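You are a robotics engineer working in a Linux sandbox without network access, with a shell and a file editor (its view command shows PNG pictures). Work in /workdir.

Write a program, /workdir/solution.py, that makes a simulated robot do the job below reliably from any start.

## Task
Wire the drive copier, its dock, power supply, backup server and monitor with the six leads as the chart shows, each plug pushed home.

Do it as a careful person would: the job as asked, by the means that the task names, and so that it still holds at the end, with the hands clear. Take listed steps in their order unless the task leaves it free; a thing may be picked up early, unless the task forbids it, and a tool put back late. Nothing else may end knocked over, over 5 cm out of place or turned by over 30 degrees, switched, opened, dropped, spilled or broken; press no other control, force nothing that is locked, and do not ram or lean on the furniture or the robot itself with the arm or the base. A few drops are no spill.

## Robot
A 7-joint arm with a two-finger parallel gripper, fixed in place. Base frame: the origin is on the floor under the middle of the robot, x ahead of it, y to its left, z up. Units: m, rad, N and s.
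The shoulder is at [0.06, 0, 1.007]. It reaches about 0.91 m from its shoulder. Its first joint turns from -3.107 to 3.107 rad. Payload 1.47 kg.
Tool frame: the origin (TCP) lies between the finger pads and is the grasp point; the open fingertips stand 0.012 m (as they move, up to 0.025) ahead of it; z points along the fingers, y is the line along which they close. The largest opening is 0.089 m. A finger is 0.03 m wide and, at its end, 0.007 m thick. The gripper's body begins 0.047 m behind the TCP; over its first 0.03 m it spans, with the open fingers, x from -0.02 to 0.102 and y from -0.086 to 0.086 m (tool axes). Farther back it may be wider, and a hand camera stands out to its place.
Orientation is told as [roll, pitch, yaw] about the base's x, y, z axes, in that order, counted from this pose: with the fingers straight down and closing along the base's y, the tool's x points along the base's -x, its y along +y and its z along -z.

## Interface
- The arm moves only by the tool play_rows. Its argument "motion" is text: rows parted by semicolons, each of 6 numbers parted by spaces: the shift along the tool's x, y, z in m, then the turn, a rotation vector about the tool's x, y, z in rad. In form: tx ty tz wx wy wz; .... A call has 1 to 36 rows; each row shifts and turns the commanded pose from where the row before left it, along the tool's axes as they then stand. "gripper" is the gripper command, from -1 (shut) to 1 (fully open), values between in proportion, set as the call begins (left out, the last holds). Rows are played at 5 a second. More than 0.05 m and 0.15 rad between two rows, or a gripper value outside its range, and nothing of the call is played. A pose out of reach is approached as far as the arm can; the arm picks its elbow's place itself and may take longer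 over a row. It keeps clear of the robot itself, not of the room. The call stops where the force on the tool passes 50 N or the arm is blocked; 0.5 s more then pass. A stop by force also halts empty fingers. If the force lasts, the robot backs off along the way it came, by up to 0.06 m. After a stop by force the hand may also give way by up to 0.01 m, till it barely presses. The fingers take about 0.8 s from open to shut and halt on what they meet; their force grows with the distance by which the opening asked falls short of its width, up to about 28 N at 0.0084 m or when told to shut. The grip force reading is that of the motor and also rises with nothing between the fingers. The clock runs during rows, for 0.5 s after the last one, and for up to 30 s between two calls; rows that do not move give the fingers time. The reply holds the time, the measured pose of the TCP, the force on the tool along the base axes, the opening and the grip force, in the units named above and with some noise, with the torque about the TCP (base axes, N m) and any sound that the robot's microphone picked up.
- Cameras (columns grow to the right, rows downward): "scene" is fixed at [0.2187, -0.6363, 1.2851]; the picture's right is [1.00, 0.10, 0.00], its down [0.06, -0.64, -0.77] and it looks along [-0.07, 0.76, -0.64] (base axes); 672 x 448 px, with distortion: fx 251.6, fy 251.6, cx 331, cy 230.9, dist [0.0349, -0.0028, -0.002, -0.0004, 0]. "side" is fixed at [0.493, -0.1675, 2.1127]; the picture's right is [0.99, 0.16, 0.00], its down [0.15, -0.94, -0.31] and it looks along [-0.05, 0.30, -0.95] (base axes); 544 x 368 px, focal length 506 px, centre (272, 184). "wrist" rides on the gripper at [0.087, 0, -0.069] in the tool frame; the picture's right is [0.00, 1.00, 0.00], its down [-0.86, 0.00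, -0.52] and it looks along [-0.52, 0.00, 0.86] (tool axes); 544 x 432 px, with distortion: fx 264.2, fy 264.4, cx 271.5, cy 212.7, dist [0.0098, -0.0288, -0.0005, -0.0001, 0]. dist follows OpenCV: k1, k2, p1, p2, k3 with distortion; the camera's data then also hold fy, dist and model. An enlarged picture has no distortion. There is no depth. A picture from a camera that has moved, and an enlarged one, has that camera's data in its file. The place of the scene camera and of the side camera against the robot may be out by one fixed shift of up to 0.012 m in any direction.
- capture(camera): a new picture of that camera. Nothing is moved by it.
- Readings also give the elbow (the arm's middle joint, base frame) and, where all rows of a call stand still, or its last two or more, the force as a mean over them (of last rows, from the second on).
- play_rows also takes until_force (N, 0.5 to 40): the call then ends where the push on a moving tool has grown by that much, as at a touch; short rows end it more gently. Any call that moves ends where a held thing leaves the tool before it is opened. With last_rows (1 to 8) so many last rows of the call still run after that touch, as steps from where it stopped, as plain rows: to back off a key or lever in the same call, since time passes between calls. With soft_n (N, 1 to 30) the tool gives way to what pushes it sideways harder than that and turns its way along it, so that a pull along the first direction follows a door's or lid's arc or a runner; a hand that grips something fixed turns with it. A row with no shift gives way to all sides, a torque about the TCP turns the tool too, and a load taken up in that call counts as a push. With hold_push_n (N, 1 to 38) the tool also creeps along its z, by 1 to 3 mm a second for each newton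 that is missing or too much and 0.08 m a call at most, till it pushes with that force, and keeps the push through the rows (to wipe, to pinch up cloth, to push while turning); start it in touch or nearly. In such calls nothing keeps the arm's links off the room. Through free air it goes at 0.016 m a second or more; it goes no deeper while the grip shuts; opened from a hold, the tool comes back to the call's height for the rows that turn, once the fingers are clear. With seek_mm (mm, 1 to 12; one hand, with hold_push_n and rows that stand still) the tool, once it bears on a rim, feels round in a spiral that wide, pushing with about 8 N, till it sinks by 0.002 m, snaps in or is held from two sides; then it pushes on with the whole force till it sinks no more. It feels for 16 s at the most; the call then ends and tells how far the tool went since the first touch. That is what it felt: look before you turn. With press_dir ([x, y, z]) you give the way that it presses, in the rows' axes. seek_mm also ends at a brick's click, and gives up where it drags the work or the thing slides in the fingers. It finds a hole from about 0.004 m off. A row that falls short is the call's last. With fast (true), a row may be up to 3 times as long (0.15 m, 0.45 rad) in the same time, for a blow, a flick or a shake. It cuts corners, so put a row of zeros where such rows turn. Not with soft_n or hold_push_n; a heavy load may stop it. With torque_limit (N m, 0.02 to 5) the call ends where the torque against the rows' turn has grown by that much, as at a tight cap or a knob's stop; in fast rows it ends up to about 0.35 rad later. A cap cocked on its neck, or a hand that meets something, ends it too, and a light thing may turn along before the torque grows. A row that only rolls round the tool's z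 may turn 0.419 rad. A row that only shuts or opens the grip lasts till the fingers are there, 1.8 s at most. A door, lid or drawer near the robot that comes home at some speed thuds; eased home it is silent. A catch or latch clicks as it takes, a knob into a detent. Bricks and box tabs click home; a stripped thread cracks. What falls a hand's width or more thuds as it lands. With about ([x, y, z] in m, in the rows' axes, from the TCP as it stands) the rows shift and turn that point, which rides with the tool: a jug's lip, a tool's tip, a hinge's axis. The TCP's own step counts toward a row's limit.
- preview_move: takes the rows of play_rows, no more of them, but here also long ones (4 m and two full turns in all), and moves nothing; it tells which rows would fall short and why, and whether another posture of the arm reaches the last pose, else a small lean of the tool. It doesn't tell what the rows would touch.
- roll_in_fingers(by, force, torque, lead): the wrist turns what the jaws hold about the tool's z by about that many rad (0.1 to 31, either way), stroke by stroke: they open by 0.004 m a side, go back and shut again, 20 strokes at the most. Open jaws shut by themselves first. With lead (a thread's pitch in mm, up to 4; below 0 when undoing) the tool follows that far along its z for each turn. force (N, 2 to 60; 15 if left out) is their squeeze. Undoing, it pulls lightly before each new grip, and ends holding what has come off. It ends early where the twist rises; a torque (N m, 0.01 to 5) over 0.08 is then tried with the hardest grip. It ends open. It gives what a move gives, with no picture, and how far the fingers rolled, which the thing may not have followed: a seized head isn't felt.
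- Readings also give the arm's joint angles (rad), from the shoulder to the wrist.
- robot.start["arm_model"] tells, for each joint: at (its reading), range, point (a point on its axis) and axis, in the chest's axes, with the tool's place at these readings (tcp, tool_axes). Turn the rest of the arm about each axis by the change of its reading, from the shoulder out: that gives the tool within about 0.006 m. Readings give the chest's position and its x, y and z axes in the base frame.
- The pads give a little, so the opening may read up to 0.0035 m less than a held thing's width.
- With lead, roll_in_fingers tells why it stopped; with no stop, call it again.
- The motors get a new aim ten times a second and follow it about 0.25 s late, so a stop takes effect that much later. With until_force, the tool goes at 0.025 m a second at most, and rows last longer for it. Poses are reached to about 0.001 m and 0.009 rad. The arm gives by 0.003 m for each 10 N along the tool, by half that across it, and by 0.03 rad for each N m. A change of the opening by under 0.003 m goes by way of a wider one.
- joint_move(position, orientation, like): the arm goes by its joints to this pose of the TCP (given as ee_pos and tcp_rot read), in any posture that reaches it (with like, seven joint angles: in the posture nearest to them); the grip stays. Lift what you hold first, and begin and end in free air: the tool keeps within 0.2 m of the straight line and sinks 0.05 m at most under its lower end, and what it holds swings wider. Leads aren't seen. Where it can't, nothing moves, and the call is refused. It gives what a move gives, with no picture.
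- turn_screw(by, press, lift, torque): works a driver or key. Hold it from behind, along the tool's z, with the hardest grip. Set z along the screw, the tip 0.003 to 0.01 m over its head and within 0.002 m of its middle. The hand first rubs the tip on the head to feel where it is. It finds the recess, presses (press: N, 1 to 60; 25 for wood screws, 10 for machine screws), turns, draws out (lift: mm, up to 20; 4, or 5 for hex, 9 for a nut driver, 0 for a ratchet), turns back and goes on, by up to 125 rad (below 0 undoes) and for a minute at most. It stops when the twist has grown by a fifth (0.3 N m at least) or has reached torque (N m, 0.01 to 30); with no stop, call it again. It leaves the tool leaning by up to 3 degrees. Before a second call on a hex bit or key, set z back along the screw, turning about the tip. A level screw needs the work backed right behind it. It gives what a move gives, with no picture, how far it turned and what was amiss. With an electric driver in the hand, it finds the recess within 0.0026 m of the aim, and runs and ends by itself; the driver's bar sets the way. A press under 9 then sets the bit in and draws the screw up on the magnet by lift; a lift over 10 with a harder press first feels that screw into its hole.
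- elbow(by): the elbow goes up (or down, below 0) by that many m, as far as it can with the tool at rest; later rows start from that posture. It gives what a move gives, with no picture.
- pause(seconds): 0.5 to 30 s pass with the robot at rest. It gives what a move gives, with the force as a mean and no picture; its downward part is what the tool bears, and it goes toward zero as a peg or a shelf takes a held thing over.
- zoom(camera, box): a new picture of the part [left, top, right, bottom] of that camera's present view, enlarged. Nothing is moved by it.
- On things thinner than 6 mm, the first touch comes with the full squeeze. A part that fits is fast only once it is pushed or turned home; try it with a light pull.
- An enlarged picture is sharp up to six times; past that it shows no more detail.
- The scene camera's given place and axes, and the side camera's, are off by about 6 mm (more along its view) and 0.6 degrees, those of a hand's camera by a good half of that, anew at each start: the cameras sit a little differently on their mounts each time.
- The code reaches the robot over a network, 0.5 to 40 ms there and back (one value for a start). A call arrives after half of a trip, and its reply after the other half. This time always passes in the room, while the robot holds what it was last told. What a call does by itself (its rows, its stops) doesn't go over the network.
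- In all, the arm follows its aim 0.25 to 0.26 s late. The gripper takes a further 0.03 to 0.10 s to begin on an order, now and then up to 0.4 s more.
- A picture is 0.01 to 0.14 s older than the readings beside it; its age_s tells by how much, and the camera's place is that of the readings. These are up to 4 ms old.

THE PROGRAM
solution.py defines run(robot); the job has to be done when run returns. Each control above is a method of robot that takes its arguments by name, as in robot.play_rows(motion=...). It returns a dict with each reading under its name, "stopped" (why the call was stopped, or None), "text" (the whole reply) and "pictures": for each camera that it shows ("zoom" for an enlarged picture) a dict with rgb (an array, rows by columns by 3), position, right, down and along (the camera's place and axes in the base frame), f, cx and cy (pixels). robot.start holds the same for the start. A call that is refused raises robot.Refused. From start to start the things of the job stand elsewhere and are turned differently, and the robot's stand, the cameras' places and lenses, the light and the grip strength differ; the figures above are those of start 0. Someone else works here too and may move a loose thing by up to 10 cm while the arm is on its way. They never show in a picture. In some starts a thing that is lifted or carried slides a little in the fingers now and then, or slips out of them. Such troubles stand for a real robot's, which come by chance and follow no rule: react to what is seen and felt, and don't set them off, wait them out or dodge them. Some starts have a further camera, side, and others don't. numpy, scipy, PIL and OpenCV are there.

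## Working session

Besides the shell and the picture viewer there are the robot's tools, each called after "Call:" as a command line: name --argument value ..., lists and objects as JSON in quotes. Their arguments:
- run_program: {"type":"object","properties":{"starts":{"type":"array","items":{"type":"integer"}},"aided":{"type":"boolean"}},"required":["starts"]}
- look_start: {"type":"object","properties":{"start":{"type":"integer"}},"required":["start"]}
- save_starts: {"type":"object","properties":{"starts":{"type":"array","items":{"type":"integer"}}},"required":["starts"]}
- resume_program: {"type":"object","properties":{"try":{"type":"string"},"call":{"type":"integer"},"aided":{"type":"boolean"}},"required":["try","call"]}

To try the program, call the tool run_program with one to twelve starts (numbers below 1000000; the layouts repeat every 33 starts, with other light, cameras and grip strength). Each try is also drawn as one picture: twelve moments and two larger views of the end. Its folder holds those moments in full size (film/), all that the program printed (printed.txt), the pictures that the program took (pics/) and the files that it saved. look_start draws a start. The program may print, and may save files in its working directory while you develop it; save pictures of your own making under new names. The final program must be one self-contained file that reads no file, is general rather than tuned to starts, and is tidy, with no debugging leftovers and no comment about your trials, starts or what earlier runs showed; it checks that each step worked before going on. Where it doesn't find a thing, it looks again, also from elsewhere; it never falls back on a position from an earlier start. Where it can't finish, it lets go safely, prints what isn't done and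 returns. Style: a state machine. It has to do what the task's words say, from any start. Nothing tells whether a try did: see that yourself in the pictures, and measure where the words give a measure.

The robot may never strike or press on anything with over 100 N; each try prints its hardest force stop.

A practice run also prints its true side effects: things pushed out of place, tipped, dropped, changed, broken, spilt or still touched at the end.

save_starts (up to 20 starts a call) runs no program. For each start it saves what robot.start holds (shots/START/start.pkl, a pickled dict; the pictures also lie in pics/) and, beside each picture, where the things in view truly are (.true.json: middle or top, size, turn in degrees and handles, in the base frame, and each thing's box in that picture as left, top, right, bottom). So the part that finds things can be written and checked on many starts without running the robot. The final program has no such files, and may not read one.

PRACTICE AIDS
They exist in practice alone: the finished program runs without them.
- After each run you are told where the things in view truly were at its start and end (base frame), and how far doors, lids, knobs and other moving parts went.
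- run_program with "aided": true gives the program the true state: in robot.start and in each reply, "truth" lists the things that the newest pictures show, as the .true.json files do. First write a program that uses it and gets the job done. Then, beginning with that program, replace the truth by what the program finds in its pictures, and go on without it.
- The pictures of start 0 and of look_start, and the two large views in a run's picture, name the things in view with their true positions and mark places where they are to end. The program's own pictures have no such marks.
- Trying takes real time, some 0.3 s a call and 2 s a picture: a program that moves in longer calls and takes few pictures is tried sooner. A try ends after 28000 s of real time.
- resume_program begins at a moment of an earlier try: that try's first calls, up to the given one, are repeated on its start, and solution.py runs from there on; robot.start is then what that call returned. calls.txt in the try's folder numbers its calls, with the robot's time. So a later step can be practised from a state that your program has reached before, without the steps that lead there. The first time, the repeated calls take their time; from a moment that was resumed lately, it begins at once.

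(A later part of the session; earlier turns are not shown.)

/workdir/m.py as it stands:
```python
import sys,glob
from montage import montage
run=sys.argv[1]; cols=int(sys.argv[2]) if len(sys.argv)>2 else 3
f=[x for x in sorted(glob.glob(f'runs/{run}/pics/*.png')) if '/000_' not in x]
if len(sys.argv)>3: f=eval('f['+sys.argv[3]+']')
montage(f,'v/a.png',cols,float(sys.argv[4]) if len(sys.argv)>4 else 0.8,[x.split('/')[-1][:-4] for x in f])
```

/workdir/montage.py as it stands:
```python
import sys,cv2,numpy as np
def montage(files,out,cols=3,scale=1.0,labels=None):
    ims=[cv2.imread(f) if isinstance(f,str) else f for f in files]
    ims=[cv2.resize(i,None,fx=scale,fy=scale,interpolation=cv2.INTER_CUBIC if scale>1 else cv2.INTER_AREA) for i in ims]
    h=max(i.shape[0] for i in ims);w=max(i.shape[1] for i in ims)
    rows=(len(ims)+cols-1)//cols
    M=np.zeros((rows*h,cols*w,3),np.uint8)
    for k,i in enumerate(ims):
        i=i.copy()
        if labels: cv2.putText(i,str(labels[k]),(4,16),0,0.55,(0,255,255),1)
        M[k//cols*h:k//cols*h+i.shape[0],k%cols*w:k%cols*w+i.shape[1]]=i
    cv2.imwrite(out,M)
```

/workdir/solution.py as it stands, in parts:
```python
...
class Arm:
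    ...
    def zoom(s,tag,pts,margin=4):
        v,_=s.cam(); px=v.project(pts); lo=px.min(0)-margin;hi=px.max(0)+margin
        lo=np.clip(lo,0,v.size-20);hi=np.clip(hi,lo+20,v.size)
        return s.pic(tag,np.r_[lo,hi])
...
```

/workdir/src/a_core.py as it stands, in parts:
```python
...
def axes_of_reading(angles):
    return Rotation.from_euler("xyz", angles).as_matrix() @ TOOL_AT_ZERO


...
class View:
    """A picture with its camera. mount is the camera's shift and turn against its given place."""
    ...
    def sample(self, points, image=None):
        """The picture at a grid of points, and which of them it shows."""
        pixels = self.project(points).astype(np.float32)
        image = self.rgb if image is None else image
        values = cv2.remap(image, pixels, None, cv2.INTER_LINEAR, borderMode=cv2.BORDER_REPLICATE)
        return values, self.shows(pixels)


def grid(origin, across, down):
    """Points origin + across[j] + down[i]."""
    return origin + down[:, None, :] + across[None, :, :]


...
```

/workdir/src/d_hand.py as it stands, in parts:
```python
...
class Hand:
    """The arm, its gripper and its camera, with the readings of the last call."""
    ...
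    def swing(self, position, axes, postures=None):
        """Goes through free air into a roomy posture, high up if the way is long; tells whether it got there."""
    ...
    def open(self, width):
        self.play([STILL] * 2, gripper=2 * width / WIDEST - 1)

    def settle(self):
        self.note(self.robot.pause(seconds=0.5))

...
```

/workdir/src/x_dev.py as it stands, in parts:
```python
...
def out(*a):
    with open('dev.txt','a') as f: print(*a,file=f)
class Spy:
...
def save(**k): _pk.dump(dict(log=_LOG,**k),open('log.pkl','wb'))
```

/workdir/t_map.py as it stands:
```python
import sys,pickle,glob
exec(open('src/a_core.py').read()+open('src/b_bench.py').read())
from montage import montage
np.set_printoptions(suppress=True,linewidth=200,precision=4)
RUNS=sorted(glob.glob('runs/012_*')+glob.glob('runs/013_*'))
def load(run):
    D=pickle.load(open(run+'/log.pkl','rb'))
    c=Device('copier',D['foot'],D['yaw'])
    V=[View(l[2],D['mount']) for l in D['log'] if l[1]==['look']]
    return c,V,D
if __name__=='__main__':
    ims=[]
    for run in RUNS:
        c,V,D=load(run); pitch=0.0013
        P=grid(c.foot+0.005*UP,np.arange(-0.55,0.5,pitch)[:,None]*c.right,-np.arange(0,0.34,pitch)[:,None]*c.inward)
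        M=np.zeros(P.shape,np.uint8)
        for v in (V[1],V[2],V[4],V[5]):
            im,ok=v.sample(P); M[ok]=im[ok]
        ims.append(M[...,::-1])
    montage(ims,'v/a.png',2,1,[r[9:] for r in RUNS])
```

```bash
cd /workdir; cat runs/015*/dev.txt | sed "s/; the commanded pose is now the measured one//; s/'mean force[^]]*]', //; s/the tool went since the first touch/went/; s/ T \[[^]]*\]//" | cut -c1-230; python3 m.py 015_start0 6 : 0.45
```

```text
--- pitch,yaw,roll,du,dz 0 0 0 0 0
at u -0.1 n -2.8 z -0.2 t 17.9  F [0.0, -0.4, -0.3] w 0.0171 27.9 
seek u -0.3 n 8.6 z -0.5 t 22.9 STOP F [-1.2, -1.7, -0.1] w 0.0171 28.0 ['went: [0.0049, 0.0058, 0.002]', 'heard: snap', 'stopped in row 3: it sank and bears again, or is held from two sides']
pull u -0.1 n -21.2 z -0.4 t 26.4  F [0.2, -0.1, 0.2] w 0.0171 28.1 ['heard: pop']
--- pitch,yaw,roll,du,dz 0 0 0 1 0
at u 1.9 n -2.6 z -0.8 t 28.5  F [0.1, 0.3, 0.7] w 0.0171 28.2 
seek u -0.4 n 8.9 z -1.5 t 32.8 STOP F [-1.3, -0.8, -0.4] w 0.0168 27.9 ['went: [0.006, 0.0085, 0.003]', 'heard: snap', 'stopped in row 3: it sank and bears again, or is held from two sides']
pull u -0.7 n -20.9 z -1.1 t 36.3  F [0.0, 0.8, 0.9] w 0.0168 27.2 ['heard: pop']
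--- pitch,yaw,roll,du,dz 0 0 0 0 1.5
at u -0.0 n -3.2 z 1.2 t 38.4  F [0.3, 0.8, -0.3] w 0.0168 28.2 
seek u -0.5 n 8.7 z -0.5 t 42.6 STOP F [-0.7, -0.8, 0.2] w 0.0168 28.0 ['went: [0.0053, 0.0063, 0.0024]', 'heard: snap', 'stopped in row 3: it sank and bears again, or is held from two sides']
pull u -0.4 n -21.6 z -0.1 t 46.1  F [0.8, -0.3, -0.7] w 0.0168 28.1 ['heard: pop']
--- pitch,yaw,roll,du,dz 0 0 0 3.5 3
at u 4.3 n -2.2 z 3.7 t 48.2  F [-0.3, 0.4, 0.2] w 0.0168 27.9 
seek u 12.8 n -0.0 z -3.5 t 56.7  F [-4.7, -7.8, -1.1] w 0.017 28.2 ['went: [0.0071, -0.0067, -0.0049]']
pull u 12.8 n -24.8 z 1.4 t 60.3  F [-0.2, 0.7, 0.1] w 0.017 27.6 
--- pitch,yaw,roll,du,dz 5 0 0 0 0
at u 0.6 n -2.9 z -1.4 t 62.5  F [0.1, -0.1, 0.6] w 0.017 27.7 
seek u -0.2 n 9.2 z -1.1 t 72.8 STOP F [-0.6, -1.1, 0.7] w 0.017 28.5 ['went: [0.0056, 0.0051, 0.0025]', 'heard: snap', 'stopped in row 3: it sank and bears again, or is held from two sides']
pull u -0.4 n -20.9 z -1.7 t 76.3  F [-0.1, -0.2, 0.0] w 0.0166 28.7 ['heard: pop']
--- pitch,yaw,roll,du,dz 10 0 0 0 0
at u -0.0 n -3.1 z -0.1 t 78.6  F [-0.4, -0.3, 0.2] w 0.0166 28.1 
seek u -0.2 n 9.5 z 3.6 t 92.0 STOP F [-1.0, 0.5, -0.4] w 0.017 27.5 ['went: [0.0064, 0.0048, 0.0059]', 'heard: snap', 'stopped in row 3: it sank and bears again, or is held from two sides']
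pull u -0.1 n -20.2 z 3.4 t 95.6  F [0.8, 0.0, -1.0] w 0.017 28.0 ['heard: pop']
--- pitch,yaw,roll,du,dz -10 0 0 0 0
at u 0.3 n -4.6 z -0.4 t 98.1  F [-0.8, 0.2, -0.1] w 0.0168 28.3 
seek u -0.3 n 5.4 z 1.7 t 107.3 STOP F [-0.9, -1.2, 0.9] w 0.0168 27.8 ['went: [0.0056, 0.0062, 0.0064]', 'stopped in row 3: it sank and bears again, or is held from two sides']
pull u -0.1 n -24.5 z 1.6 t 110.8  F [-0.6, -1.1, -0.1] w 0.0168 27.6 
--- pitch,yaw,roll,du,dz 0 5 0 0 0
at u 0.1 n -2.5 z -1.2 t 113.3  F [-0.3, -0.7, -0.5] w 0.0168 27.8 
seek u -0.6 n 9.2 z -1.5 t 125.2 STOP F [-1.2, -2.0, 0.0] w 0.0173 27.8 ['went: [0.0068, 0.0075, 0.0032]', 'heard: snap', 'stopped in row 3: it sank and bears again, or is held from two sides']
pull u -0.5 n -20.5 z -0.7 t 128.8  F [0.1, 0.4, 1.0] w 0.0173 27.7 ['heard: pop']
--- pitch,yaw,roll,du,dz 0 10 0 0 0
at u -0.3 n -3.9 z -0.5 t 130.8  F [-0.4, -0.6, -0.8] w 0.0173 27.4 
seek u -1.5 n 8.7 z -0.8 t 146.3 STOP F [-0.9, -0.7, -1.9] w 0.0169 27.7 ['went: [0.0022, 0.0042, 0.0]', 'heard: snap', 'stopped in row 3: it sank and bears again, or is held from two sides']
pull u -2.0 n -21.7 z -0.1 t 149.9  F [-0.9, 0.6, -0.5] w 0.0169 27.9 ['heard: pop']
--- pitch,yaw,roll,du,dz 0 0 8 0 0
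at u 0.8 n -2.1 z 0.5 t 152.2  F [0.5, 0.1, 0.2] w 0.0169 28.0 
seek u 0.6 n 4.8 z 2.5 t 169.5  F [-6.0, -2.7, 3.3] w 0.0171 27.7 ['went: [0.0028, -0.0014, 0.0019]']
pull u 6.0 n -22.8 z 0.5 t 173.0  F [-0.8, 0.4, -0.2] w 0.0171 27.7 
--- pitch,yaw,roll,du,dz 16 0 0 0 0
at u -0.4 n -3.5 z -0.4 t 175.5  F [0.0, -0.2, -0.2] w 0.0171 27.9 
seek u -0.1 n 10.2 z 3.6 t 192.5 STOP F [-0.8, 0.3, 0.1] w 0.0171 27.9 ['went: [0.007, 0.0053, 0.0074]', 'heard: snap', 'stopped in row 3: it sank and bears again, or is held from two sides']
pull u -0.1 n -19.4 z 3.2 t 196.1  F [-0.2, 0.6, -0.5] w 0.0171 27.7 ['heard: pop']
--- pitch,yaw,roll,du,dz 0 16 0 0 0
at u -0.6 n -2.6 z -0.3 t 198.5  F [0.4, 0.4, -0.3] w 0.0171 27.7 
seek u -1.9 n 7.3 z 3.1 t 203.9 STOP F [-2.0, -0.9, 0.6] w 0.0171 27.8 ['went: [0.0036, 0.0048, 0.0052]', 'stopped in row 3: it sank and bears again, or is held from two sides']
pull u -2.1 n -21.7 z 2.8 t 207.4  F [0.9, 0.2, 0.0] w 0.0171 28.1 
```

```bash
cd /workdir; cat > src/x_e4.py <<'E'
def run(robot):
    robot=Spy(robot); hand=Hand(robot)
    sc=View(robot.start['pictures']['scene']); r,d,a=sc.axes.T
    mid=sc.origin+0.42*a
    for name,axes,ws in (('yz',np.c_[-a,r,d],(0.026,0.002,0.04)),('xz',np.c_[r,a,d],(0.026,))):
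        if np.linalg.det(axes)<0: axes[:,1]*=-1
        out(hand.swing(mid+0.06*d,axes))
        for w in ws:
            hand.open(w); hand.settle()
            robot.zoom(camera='scene',box=[231,120,431,300])
    save()
E
cat src/a_core.py src/b_bench.py src/d_hand.py src/x_dev.py src/x_e4.py > solution.py
```

```text
(no output)
```

Call:
run_program --starts '[0]'

```text
start 0: the program ran to its end; ended at 14 s after 14 calls; force stops 0; side effects: none; picture: runs/016_start0/film.png
truly, at the start (base frame, m): red lead middle [0.399, 0.411, 0.742]; red plug middle [0.275, 0.507, 0.745], turned 54.0 degrees; red plug middle [0.306, 0.549, 0.745], turned 54.0 degrees; green lead middle [0.256, 0.407, 0.742]; green plug middle [0.125, 0.501, 0.745], turned 45.0 degrees; green plug middle [0.162, 0.538, 0.745], turned 45.0 degrees; white lead middle [0.596, 0.291, 0.743]; white plug middle [0.505, 0.338, 0.746], turned 48.0 degrees; white plug middle [0.54, 0.377, 0.746], turned 48.0 degrees; black lead middle [0.549, 0.138, 0.745]; black plug middle [0.473, 0.131, 0.746], turned 58.0 degrees; black plug middle [0.501, 0.175, 0.746], turned 58.0 degrees; yellow lead middle [0.776, 0.113, 0.743]; yellow plug middle [0.676, 0.146, 0.746], turned 79.0 degrees; yellow plug middle [0.686, 0.197, 0.746], turned 79.0 degrees; purple lead middle [0.618, -0.024, 0.743]
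truly, at the end (base frame, m): red lead middle [0.399, 0.411, 0.742]; red plug middle [0.275, 0.507, 0.745], turned 54.0 degrees; red plug middle [0.306, 0.549, 0.745], turned 54.0 degrees; green lead middle [0.256, 0.407, 0.742]; green plug middle [0.125, 0.501, 0.745], turned 45.0 degrees; green plug middle [0.162, 0.538, 0.745], turned 45.0 degrees; white lead middle [0.596, 0.291, 0.743]; white plug middle [0.505, 0.338, 0.746], turned 48.0 degrees; white plug middle [0.54, 0.377, 0.746], turned 48.0 degrees; black lead middle [0.549, 0.138, 0.745]; black plug middle [0.473, 0.131, 0.746], turned 58.0 degrees; black plug middle [0.501, 0.175, 0.746], turned 58.0 degrees; yellow lead middle [0.776, 0.113, 0.743]; yellow plug middle [0.676, 0.146, 0.746], turned 79.0 degrees; yellow plug middle [0.686, 0.197, 0.746], turned 79.0 degrees; purple lead middle [0.618, -0.024, 0.743]
```

```bash
cd /workdir; cat runs/016*/dev.txt | cut -c1-150; cat > /tmp/q.py <<'E'
exec(open('t_map.py').read().split("if __name__")[0])
D=pickle.load(open('runs/016_start0/log.pkl','rb'));ims=[]
for k,(n,_,p,pos,rot,w) in enumerate(D['log']):
    v=View(p);R=axes_of_reading(rot);pitch=0.0005
    ax=R[:,1] if k<3 else R[:,0]
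    im,_=v.sample(grid(np.array(pos),np.arange(-0.09,0.13,pitch)[:,None]*ax,np.arange(-0.2,0.04,pitch)[:,None]*R[:,2]))
    im=np.clip(255*(im/255.)**0.6,0,255).astype(np.uint8)[...,::-1].copy()
    for y in np.arange(-0.08,0.13,0.02): cv2.line(im,(round((y+0.09)/pitch),0),(round((y+0.09)/pitch),999),(0,0,255) if abs(y)<1e-6 else (255,200,0),1)
    for z in np.arange(-0.2,0.04,0.02): cv2.line(im,(0,round((z+0.2)/pitch)),(999,round((z+0.2)/pitch)),(0,0,255) if abs(z)<1e-6 else (255,200,0),1)
    ims.append(im);print(w)
montage(ims,'v/a.png',4)
E
python3 /tmp/q.py
```

```text
   #1 joint_move joint_move<swing t 3.8 p [0.1905, -0.3535, 0.9692] F [0.0, 0.0, -0.3] w 0.0889 q [-1.5 -0.8  0.5  2.9  0.3  0.3  0.1]  
True
   #2 play_rows open t 5.5 p [0.1913, -0.3543, 0.9698] F [0.4, -0.1, -0.2] w 0.0261 q [-1.6 -0.8  0.5  2.9  0.3  0.3  0.1]  
   #4 zoom  pic 0
   #5 play_rows open t 7.9 p [0.1912, -0.3543, 0.9699] F [-0.3, 0.1, 0.0] w 0.002 q [-1.6 -0.8  0.5  2.9  0.3  0.3  0.1]  
   #7 zoom  pic 1
   #8 play_rows open t 10.3 p [0.1913, -0.3543, 0.9699] F [-0.4, -0.9, -0.1] w 0.0401 q [-1.6 -0.8  0.5  2.9  0.3  0.3  0.1]  
   #10 zoom  pic 2
   REFUSED joint_move joint_move<swing it found no way there; nothing moved
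False
   #11 play_rows open t 12.6 p [0.1912, -0.3543, 0.9699] F [-0.6, 0.4, -0.1] w 0.026 q [-1.6 -0.8  0.5  2.9  0.3  0.3  0.1]  
   #13 zoom  pic 3
0.0261
0.002
0.0401
0.026
```

View /workdir/v/a.png

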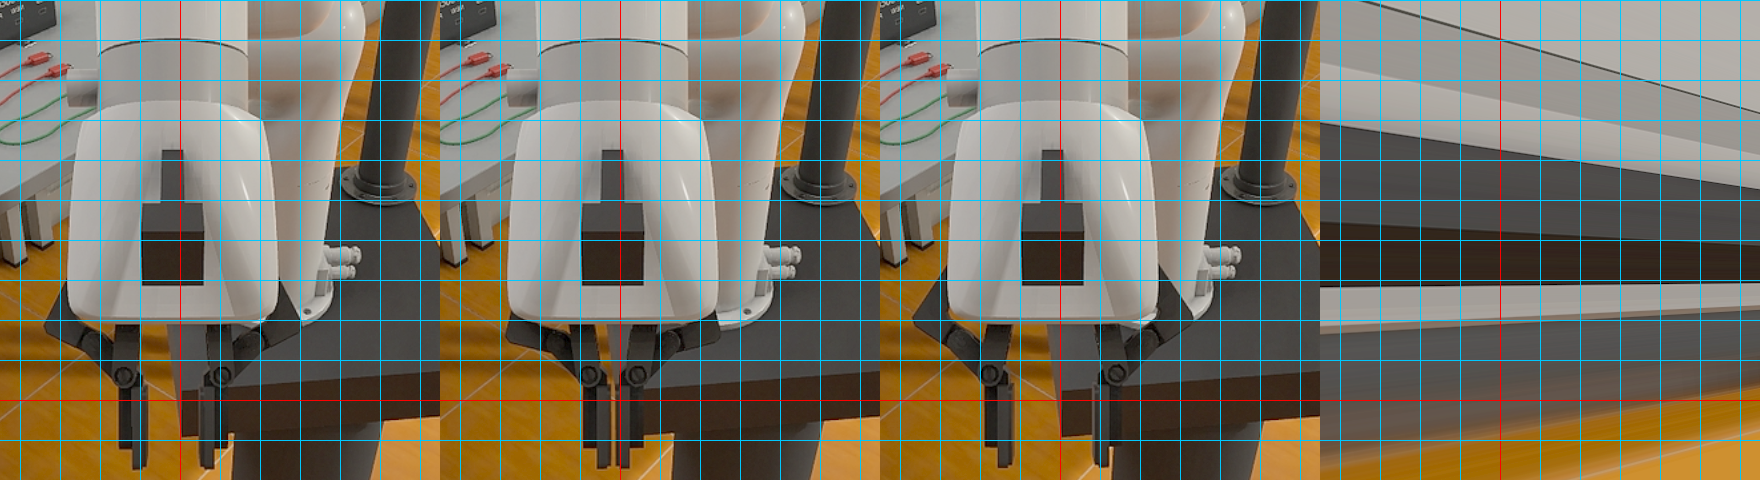

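```bash
cd /workdir && wc -l src/* && cat src/a_core.py src/d_hand.py
```

```text
  181 src/a_core.py
  200 src/b_bench.py
  105 src/d_hand.py
   54 src/e_survey.py
   46 src/x_arm.py
   31 src/x_dev.py
   32 src/x_e1.py
   16 src/x_e2.py
   20 src/x_e3.py
   11 src/x_e4.py
   19 src/x_s2.py
   87 src/x_survey.py
  802 total
import cv2
import numpy as np
from scipy.optimize import least_squares
from scipy.spatial.transform import Rotation

UP = np.array([0.0, 0.0, 1.0])
deg = np.radians


# ---------------------------------------------------------------- geometry

def turn(vector):
    """The rotation matrix of a rotation vector."""
    return cv2.Rodrigues(np.asarray(vector, float))[0]


def turn_vector(matrix):
    return Rotation.from_matrix(matrix).as_rotvec()


def wrap(angle):
    return (angle + np.pi) % (2 * np.pi) - np.pi


def heading(yaw):
    return np.array([np.cos(yaw), np.sin(yaw), 0.0])


def yaw_of(vector):
    return np.arctan2(vector[1], vector[0])


def level_axes(yaw):
    """Columns: ahead, left, up."""
    return turn(UP * yaw)


def hand_axes(yaw, tilt=0.0, roll=0.0):
    """Tool axes with the camera's side toward yaw and the fingers swung that way by tilt."""
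    return level_axes(yaw) @ turn([roll, 0, 0]) @ turn([0, -tilt, 0]) @ np.diag([1.0, -1.0, -1.0])


TOOL_AT_ZERO = np.diag([-1.0, 1.0, -1.0])


def axes_of_reading(angles):
    return Rotation.from_euler("xyz", angles).as_matrix() @ TOOL_AT_ZERO


def reading_of_axes(axes):
    return Rotation.from_matrix(axes @ TOOL_AT_ZERO).as_euler("xyz")


class View:
    """A picture with its camera. mount is the camera's shift and turn against its given place."""

    def __init__(self, picture, mount=None):
        self.rgb = np.ascontiguousarray(picture["rgb"])
        self.size = np.array(self.rgb.shape[1::-1])
        self.focal = np.array([picture["f"], picture.get("fy", picture["f"])], float)
        self.centre = np.array([picture["cx"], picture["cy"]], float) - 0.5
        self.dist = np.array(picture.get("dist", np.zeros(5)), float)
        self.given_origin = np.array(picture["position"], float)
        u, _, vt = np.linalg.svd(np.array([picture[k] for k in ("right", "down", "along")], float).T)
        self.given_axes = u @ vt
        self.set_mount(np.zeros(6) if mount is None else mount)

    def set_mount(self, mount):
        self.origin = self.given_origin + self.given_axes @ mount[:3]
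        self.axes = self.given_axes @ turn(mount[3:])

    def project(self, points):
        """Pixels of points; those behind the camera or far off its axis land outside the picture."""
        local = (np.asarray(points) - self.origin) @ self.axes
        depth = np.maximum(local[..., 2], 1e-6)
        x, y = local[..., 0] / depth, local[..., 1] / depth
        if self.dist.any():
            k1, k2, p1, p2, k3 = self.dist
            r2 = np.minimum(x * x + y * y, 2.7)
            gain = 1 + r2 * (k1 + r2 * (k2 + r2 * k3))
            xy = np.clip(x * y, -2.7, 2.7)
            x, y = (x * gain + 2 * p1 * xy + p2 * (r2 + 2 * np.minimum(x * x, 2.7)),
                    y * gain + 2 * p2 * xy + p1 * (r2 + 2 * np.minimum(y * y, 2.7)))
        return np.clip(np.stack([x, y], -1) * self.focal + self.centre, -9999, 9999)

    def rays(self, pixels):
        flat = (np.asarray(pixels, float).reshape(-1, 1, 2) - self.centre) / self.focal
        if self.dist.any():
            flat = cv2.undistortPoints(flat, np.eye(3), self.dist)
        return np.c_[flat[:, 0], np.ones(len(flat))] @ self.axes.T

    def on_plane(self, pixels, point, normal):
        rays = self.rays(pixels)
        return self.origin + rays * ((point - self.origin) @ normal / (rays @ normal))[:, None]

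    def shows(self, pixels, margin=0):
        return ((pixels >= margin) & (pixels <= self.size - 1 - margin)).all(-1)

    def sample(self, points, image=None):
        """The picture at a grid of points, and which of them it shows."""
        pixels = self.project(points).astype(np.float32)
        image = self.rgb if image is None else image
        values = cv2.remap(image, pixels, None, cv2.INTER_LINEAR, borderMode=cv2.BORDER_REPLICATE)
        return values, self.shows(pixels)


def grid(origin, across, down):
    """Points origin + across[j] + down[i]."""
    return origin + down[:, None, :] + across[None, :, :]


ARM_LENGTH, WRIST_LENGTH, WRIST_OFFSET = 0.646, 0.247, 0.076


class Chain:
    """The arm's kinematics, to choose postures and to tell what is within reach."""

    def __init__(self, start):
        model, chest = start["arm_model"], np.array(start["chest position"])
        self.at, self.range = np.array(model["at"]), np.array(model["range"])
        self.points = np.array(model["point"]) + chest
        self.directions = np.array([a / np.linalg.norm(a) for a in model["axis"]])
        self.tcp, self.tool_axes = np.array(model["tcp"]) + chest, np.array(model["tool_axes"]).T
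        self.shoulder = self.points[1]

    def forward(self, joints):
        """TCP, tool axes, and each joint's point and axis."""
        rotation, shift, points, directions = np.eye(3), np.zeros(3), [], []
        for point, direction, change in zip(self.points, self.directions, joints - self.at):
            points.append(rotation @ point + shift)
            directions.append(rotation @ direction)
            step = turn(direction * change)
            shift = shift + rotation @ (point - step @ point)
            rotation = rotation @ step
        return rotation @ self.tcp + shift, rotation @ self.tool_axes, np.array(points), np.array(directions)

    def solve(self, position, axes, joints, steps=30):
        """Joint angles for a pose, searched from joints on, or None."""
        joints = np.array(joints, float)
        low, high = self.range[:, 0] + 0.15, self.range[:, 1] - 0.15
        for _ in range(steps):
            tcp, tool, points, directions = self.forward(joints)
            error = np.r_[position - tcp, 0.3 * turn_vector(axes @ tool.T)]
            if np.linalg.norm(error) < 3e-4:
                return joints
            jacobian = np.r_[np.cross(directions, tcp - points).T, 0.3 * directions.T]
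            for _ in range(2):
                step = jacobian.T @ np.linalg.solve(jacobian @ jacobian.T + 1e-4 * np.eye(6), error)
                jacobian[:, (joints <= low) & (step < 0) | (joints >= high) & (step > 0)] = 0
            joints = np.clip(joints + step * min(1.0, 0.3 / max(np.abs(step).max(), 1e-9)), low, high)
        return None

    def is_roomy(self, joints):
        elbow, wrist = self.forward(joints)[2][[3, 5]] - self.shoulder
        return elbow[2] > 0.0 and np.hypot(*wrist[:2]) > 0.17

    def postures(self, position, axes):
        """Yields roomy elbow-up postures for a pose, the plainest first."""
        wrist = position - WRIST_LENGTH * axes[:, 2] - self.shoulder
        along = wrist @ axes[:, 2]
        if np.hypot(along, np.sqrt(wrist @ wrist - along ** 2) - WRIST_OFFSET) > ARM_LENGTH:
            return
        twist = wrap(yaw_of(wrist) - yaw_of(np.cross(UP, axes[:, 1])))
        for swing, bend in ((0.0, 0.8), (0.0, -0.8), (0.6, 0.8), (-0.6, 0.8), (0.6, -0.8), (-0.6, -0.8)):
            for roll in (twist, -twist) if abs(twist) > 2.3 else (twist,):
                seed = [yaw_of(wrist) - swing, 0.4, swing, 1.9, 0.0, bend, np.clip(roll, -2.7, 2.7)]
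                joints = self.solve(position, axes, seed)
                if joints is not None and self.is_roomy(joints):
                    yield joints

    def follow(self, joints, poses):
        """The posture after going through the poses on straight lines, or None if the arm gets stuck."""
        for position, axes in poses:
            start, tool = self.forward(joints)[:2]
            twist = turn_vector(tool.T @ axes)
            count = int(max(np.linalg.norm(position - start) / 0.1, np.linalg.norm(twist) / 0.4)) + 1
            for part in np.arange(1, count + 1) / count:
                joints = self.solve(start + part * (position - start), tool @ turn(part * twist), joints, 12)
                if joints is None or not self.is_roomy(joints):
                    return None
        return joints


# ---------------------------------------------------------------- the arm

STILL = np.zeros(6)
WIDEST = 0.089


class Hand:
    """The arm, its gripper and its camera, with the readings of the last call."""

    def __init__(self, robot):
        self.robot, self.chain = robot, Chain(robot.start)
        self.note(robot.start)
        self.camera = View(robot.start["pictures"]["wrist"])
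        self.camera_shift = self.axes.T @ (self.camera.origin - self.position)
        self.camera_axes = self.axes.T @ self.camera.axes
        self.mount, self.free_height = np.zeros(6), USUAL_BENCH + 0.18

    def note(self, reply):
        self.reply, self.width, self.joints = reply, reply["width"], np.array(reply["joint angles"])
        self.position, self.axes = np.array(reply["ee_pos"]), axes_of_reading(reply["tcp_rot"])
        return reply

    def is_at(self, position, axes, slack=0.004):
        return np.linalg.norm(position - self.position) < slack and np.linalg.norm(turn_vector(axes.T @ self.axes)) < 0.04

    def play(self, rows, **options):
        for first in range(0, len(rows), 36):
            motion = "; ".join(" ".join(f"{value:.6f}" for value in row) for row in rows[first:first + 36])
            if self.note(self.robot.play_rows(motion=motion, **options))["stopped"]:
                break
        return self.reply

    def move(self, position, axes=None, step=0.04, still=1, **options):
        """Goes along a straight line and tells whether it got there."""
        axes = self.axes if axes is None else axes
        shift, twist = position - self.position, turn_vector(self.axes.T @ axes)
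        count = int(max(np.linalg.norm(shift) / step, np.linalg.norm(twist) / 0.14)) + 1
        rows = [np.r_[(self.axes @ turn(twist * i / count)).T @ shift, twist] / count for i in range(count)]
        self.play(rows + [STILL] * still, **options)
        return self.is_at(position, axes)

    def joint_move(self, joints):
        position, axes = self.chain.forward(joints)[:2]
        try:
            self.note(self.robot.joint_move(position=position.tolist(), orientation=reading_of_axes(axes).tolist(),
                                            like=joints.tolist()))
        except self.robot.Refused:
            return False
        return self.is_at(position, axes, 0.01)

    def keeps_level(self, joints):
        """Whether the straight way of the joints to a posture keeps the tool close to a straight line."""
        goal = self.chain.forward(joints)[0]
        misses = np.array([self.chain.forward(self.joints + part * (joints - self.joints))[0]
                           - self.position - part * (goal - self.position) for part in (0.2, 0.4, 0.6, 0.8)])
        return misses[:, 2].min() > -0.015 and np.linalg.norm(misses, axis=1).max() < 0.05

    def swing(self, position, axes, postures=None):
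        """Goes through free air into a roomy posture, high up if the way is long; tells whether it got there."""
        postures = list(self.chain.postures(position, axes)) if postures is None else postures
        if not postures:
            return False
        joints = min(postures, key=lambda q: np.sum((q - self.joints) ** 2) + 2 * np.sum(q[[2, 4]] ** 2))
        if not self.keeps_level(joints):
            if self.position[2] < self.free_height - 0.01:
                self.move(np.r_[self.position[:2], self.free_height], still=0)
            if position[2] < self.free_height - 0.01:
                over = self.chain.solve(np.r_[position[:2], self.free_height], axes, joints)
                if over is not None and not self.joint_move(over):
                    return False
        return self.joint_move(joints)

    def open(self, width):
        self.play([STILL] * 2, gripper=2 * width / WIDEST - 1)

    def settle(self):
        self.note(self.robot.pause(seconds=0.5))

    def pose_for_camera(self, origin, axes):
        return origin - axes @ self.camera_shift, axes

    def perch(self, target, distance, yaws, tilts):
        """Puts the camera where it has the target in the clear part of its picture; tells whether it could."""
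        for tilt in tilts:
            for yaw in yaws:
                axes = hand_axes(yaw, tilt)
                sight = axes @ self.camera_axes @ [0.0, -0.3, 1.0]
                if self.swing(*self.pose_for_camera(target - distance * sight, axes)):
                    self.settle()
                    return True
        return False

    def look(self, points=None):
        """A view from the hand: the whole picture, or enlarged around the points."""
        if points is None:
            return View(self.robot.capture(camera="wrist")["pictures"]["wrist"], self.mount)
        self.camera.given_origin = self.position + self.axes @ self.camera_shift
        self.camera.given_axes = self.axes @ self.camera_axes
        self.camera.set_mount(self.mount)
        pixels = self.camera.project(points)
        low = np.clip(pixels.min(0), 0, self.camera.size - 60)
        box = np.r_[low, np.clip(pixels.max(0), low + 60, self.camera.size)].astype(int).tolist()
        return View(self.robot.zoom(camera="wrist", box=box)["pictures"]["zoom"], self.mount)
```

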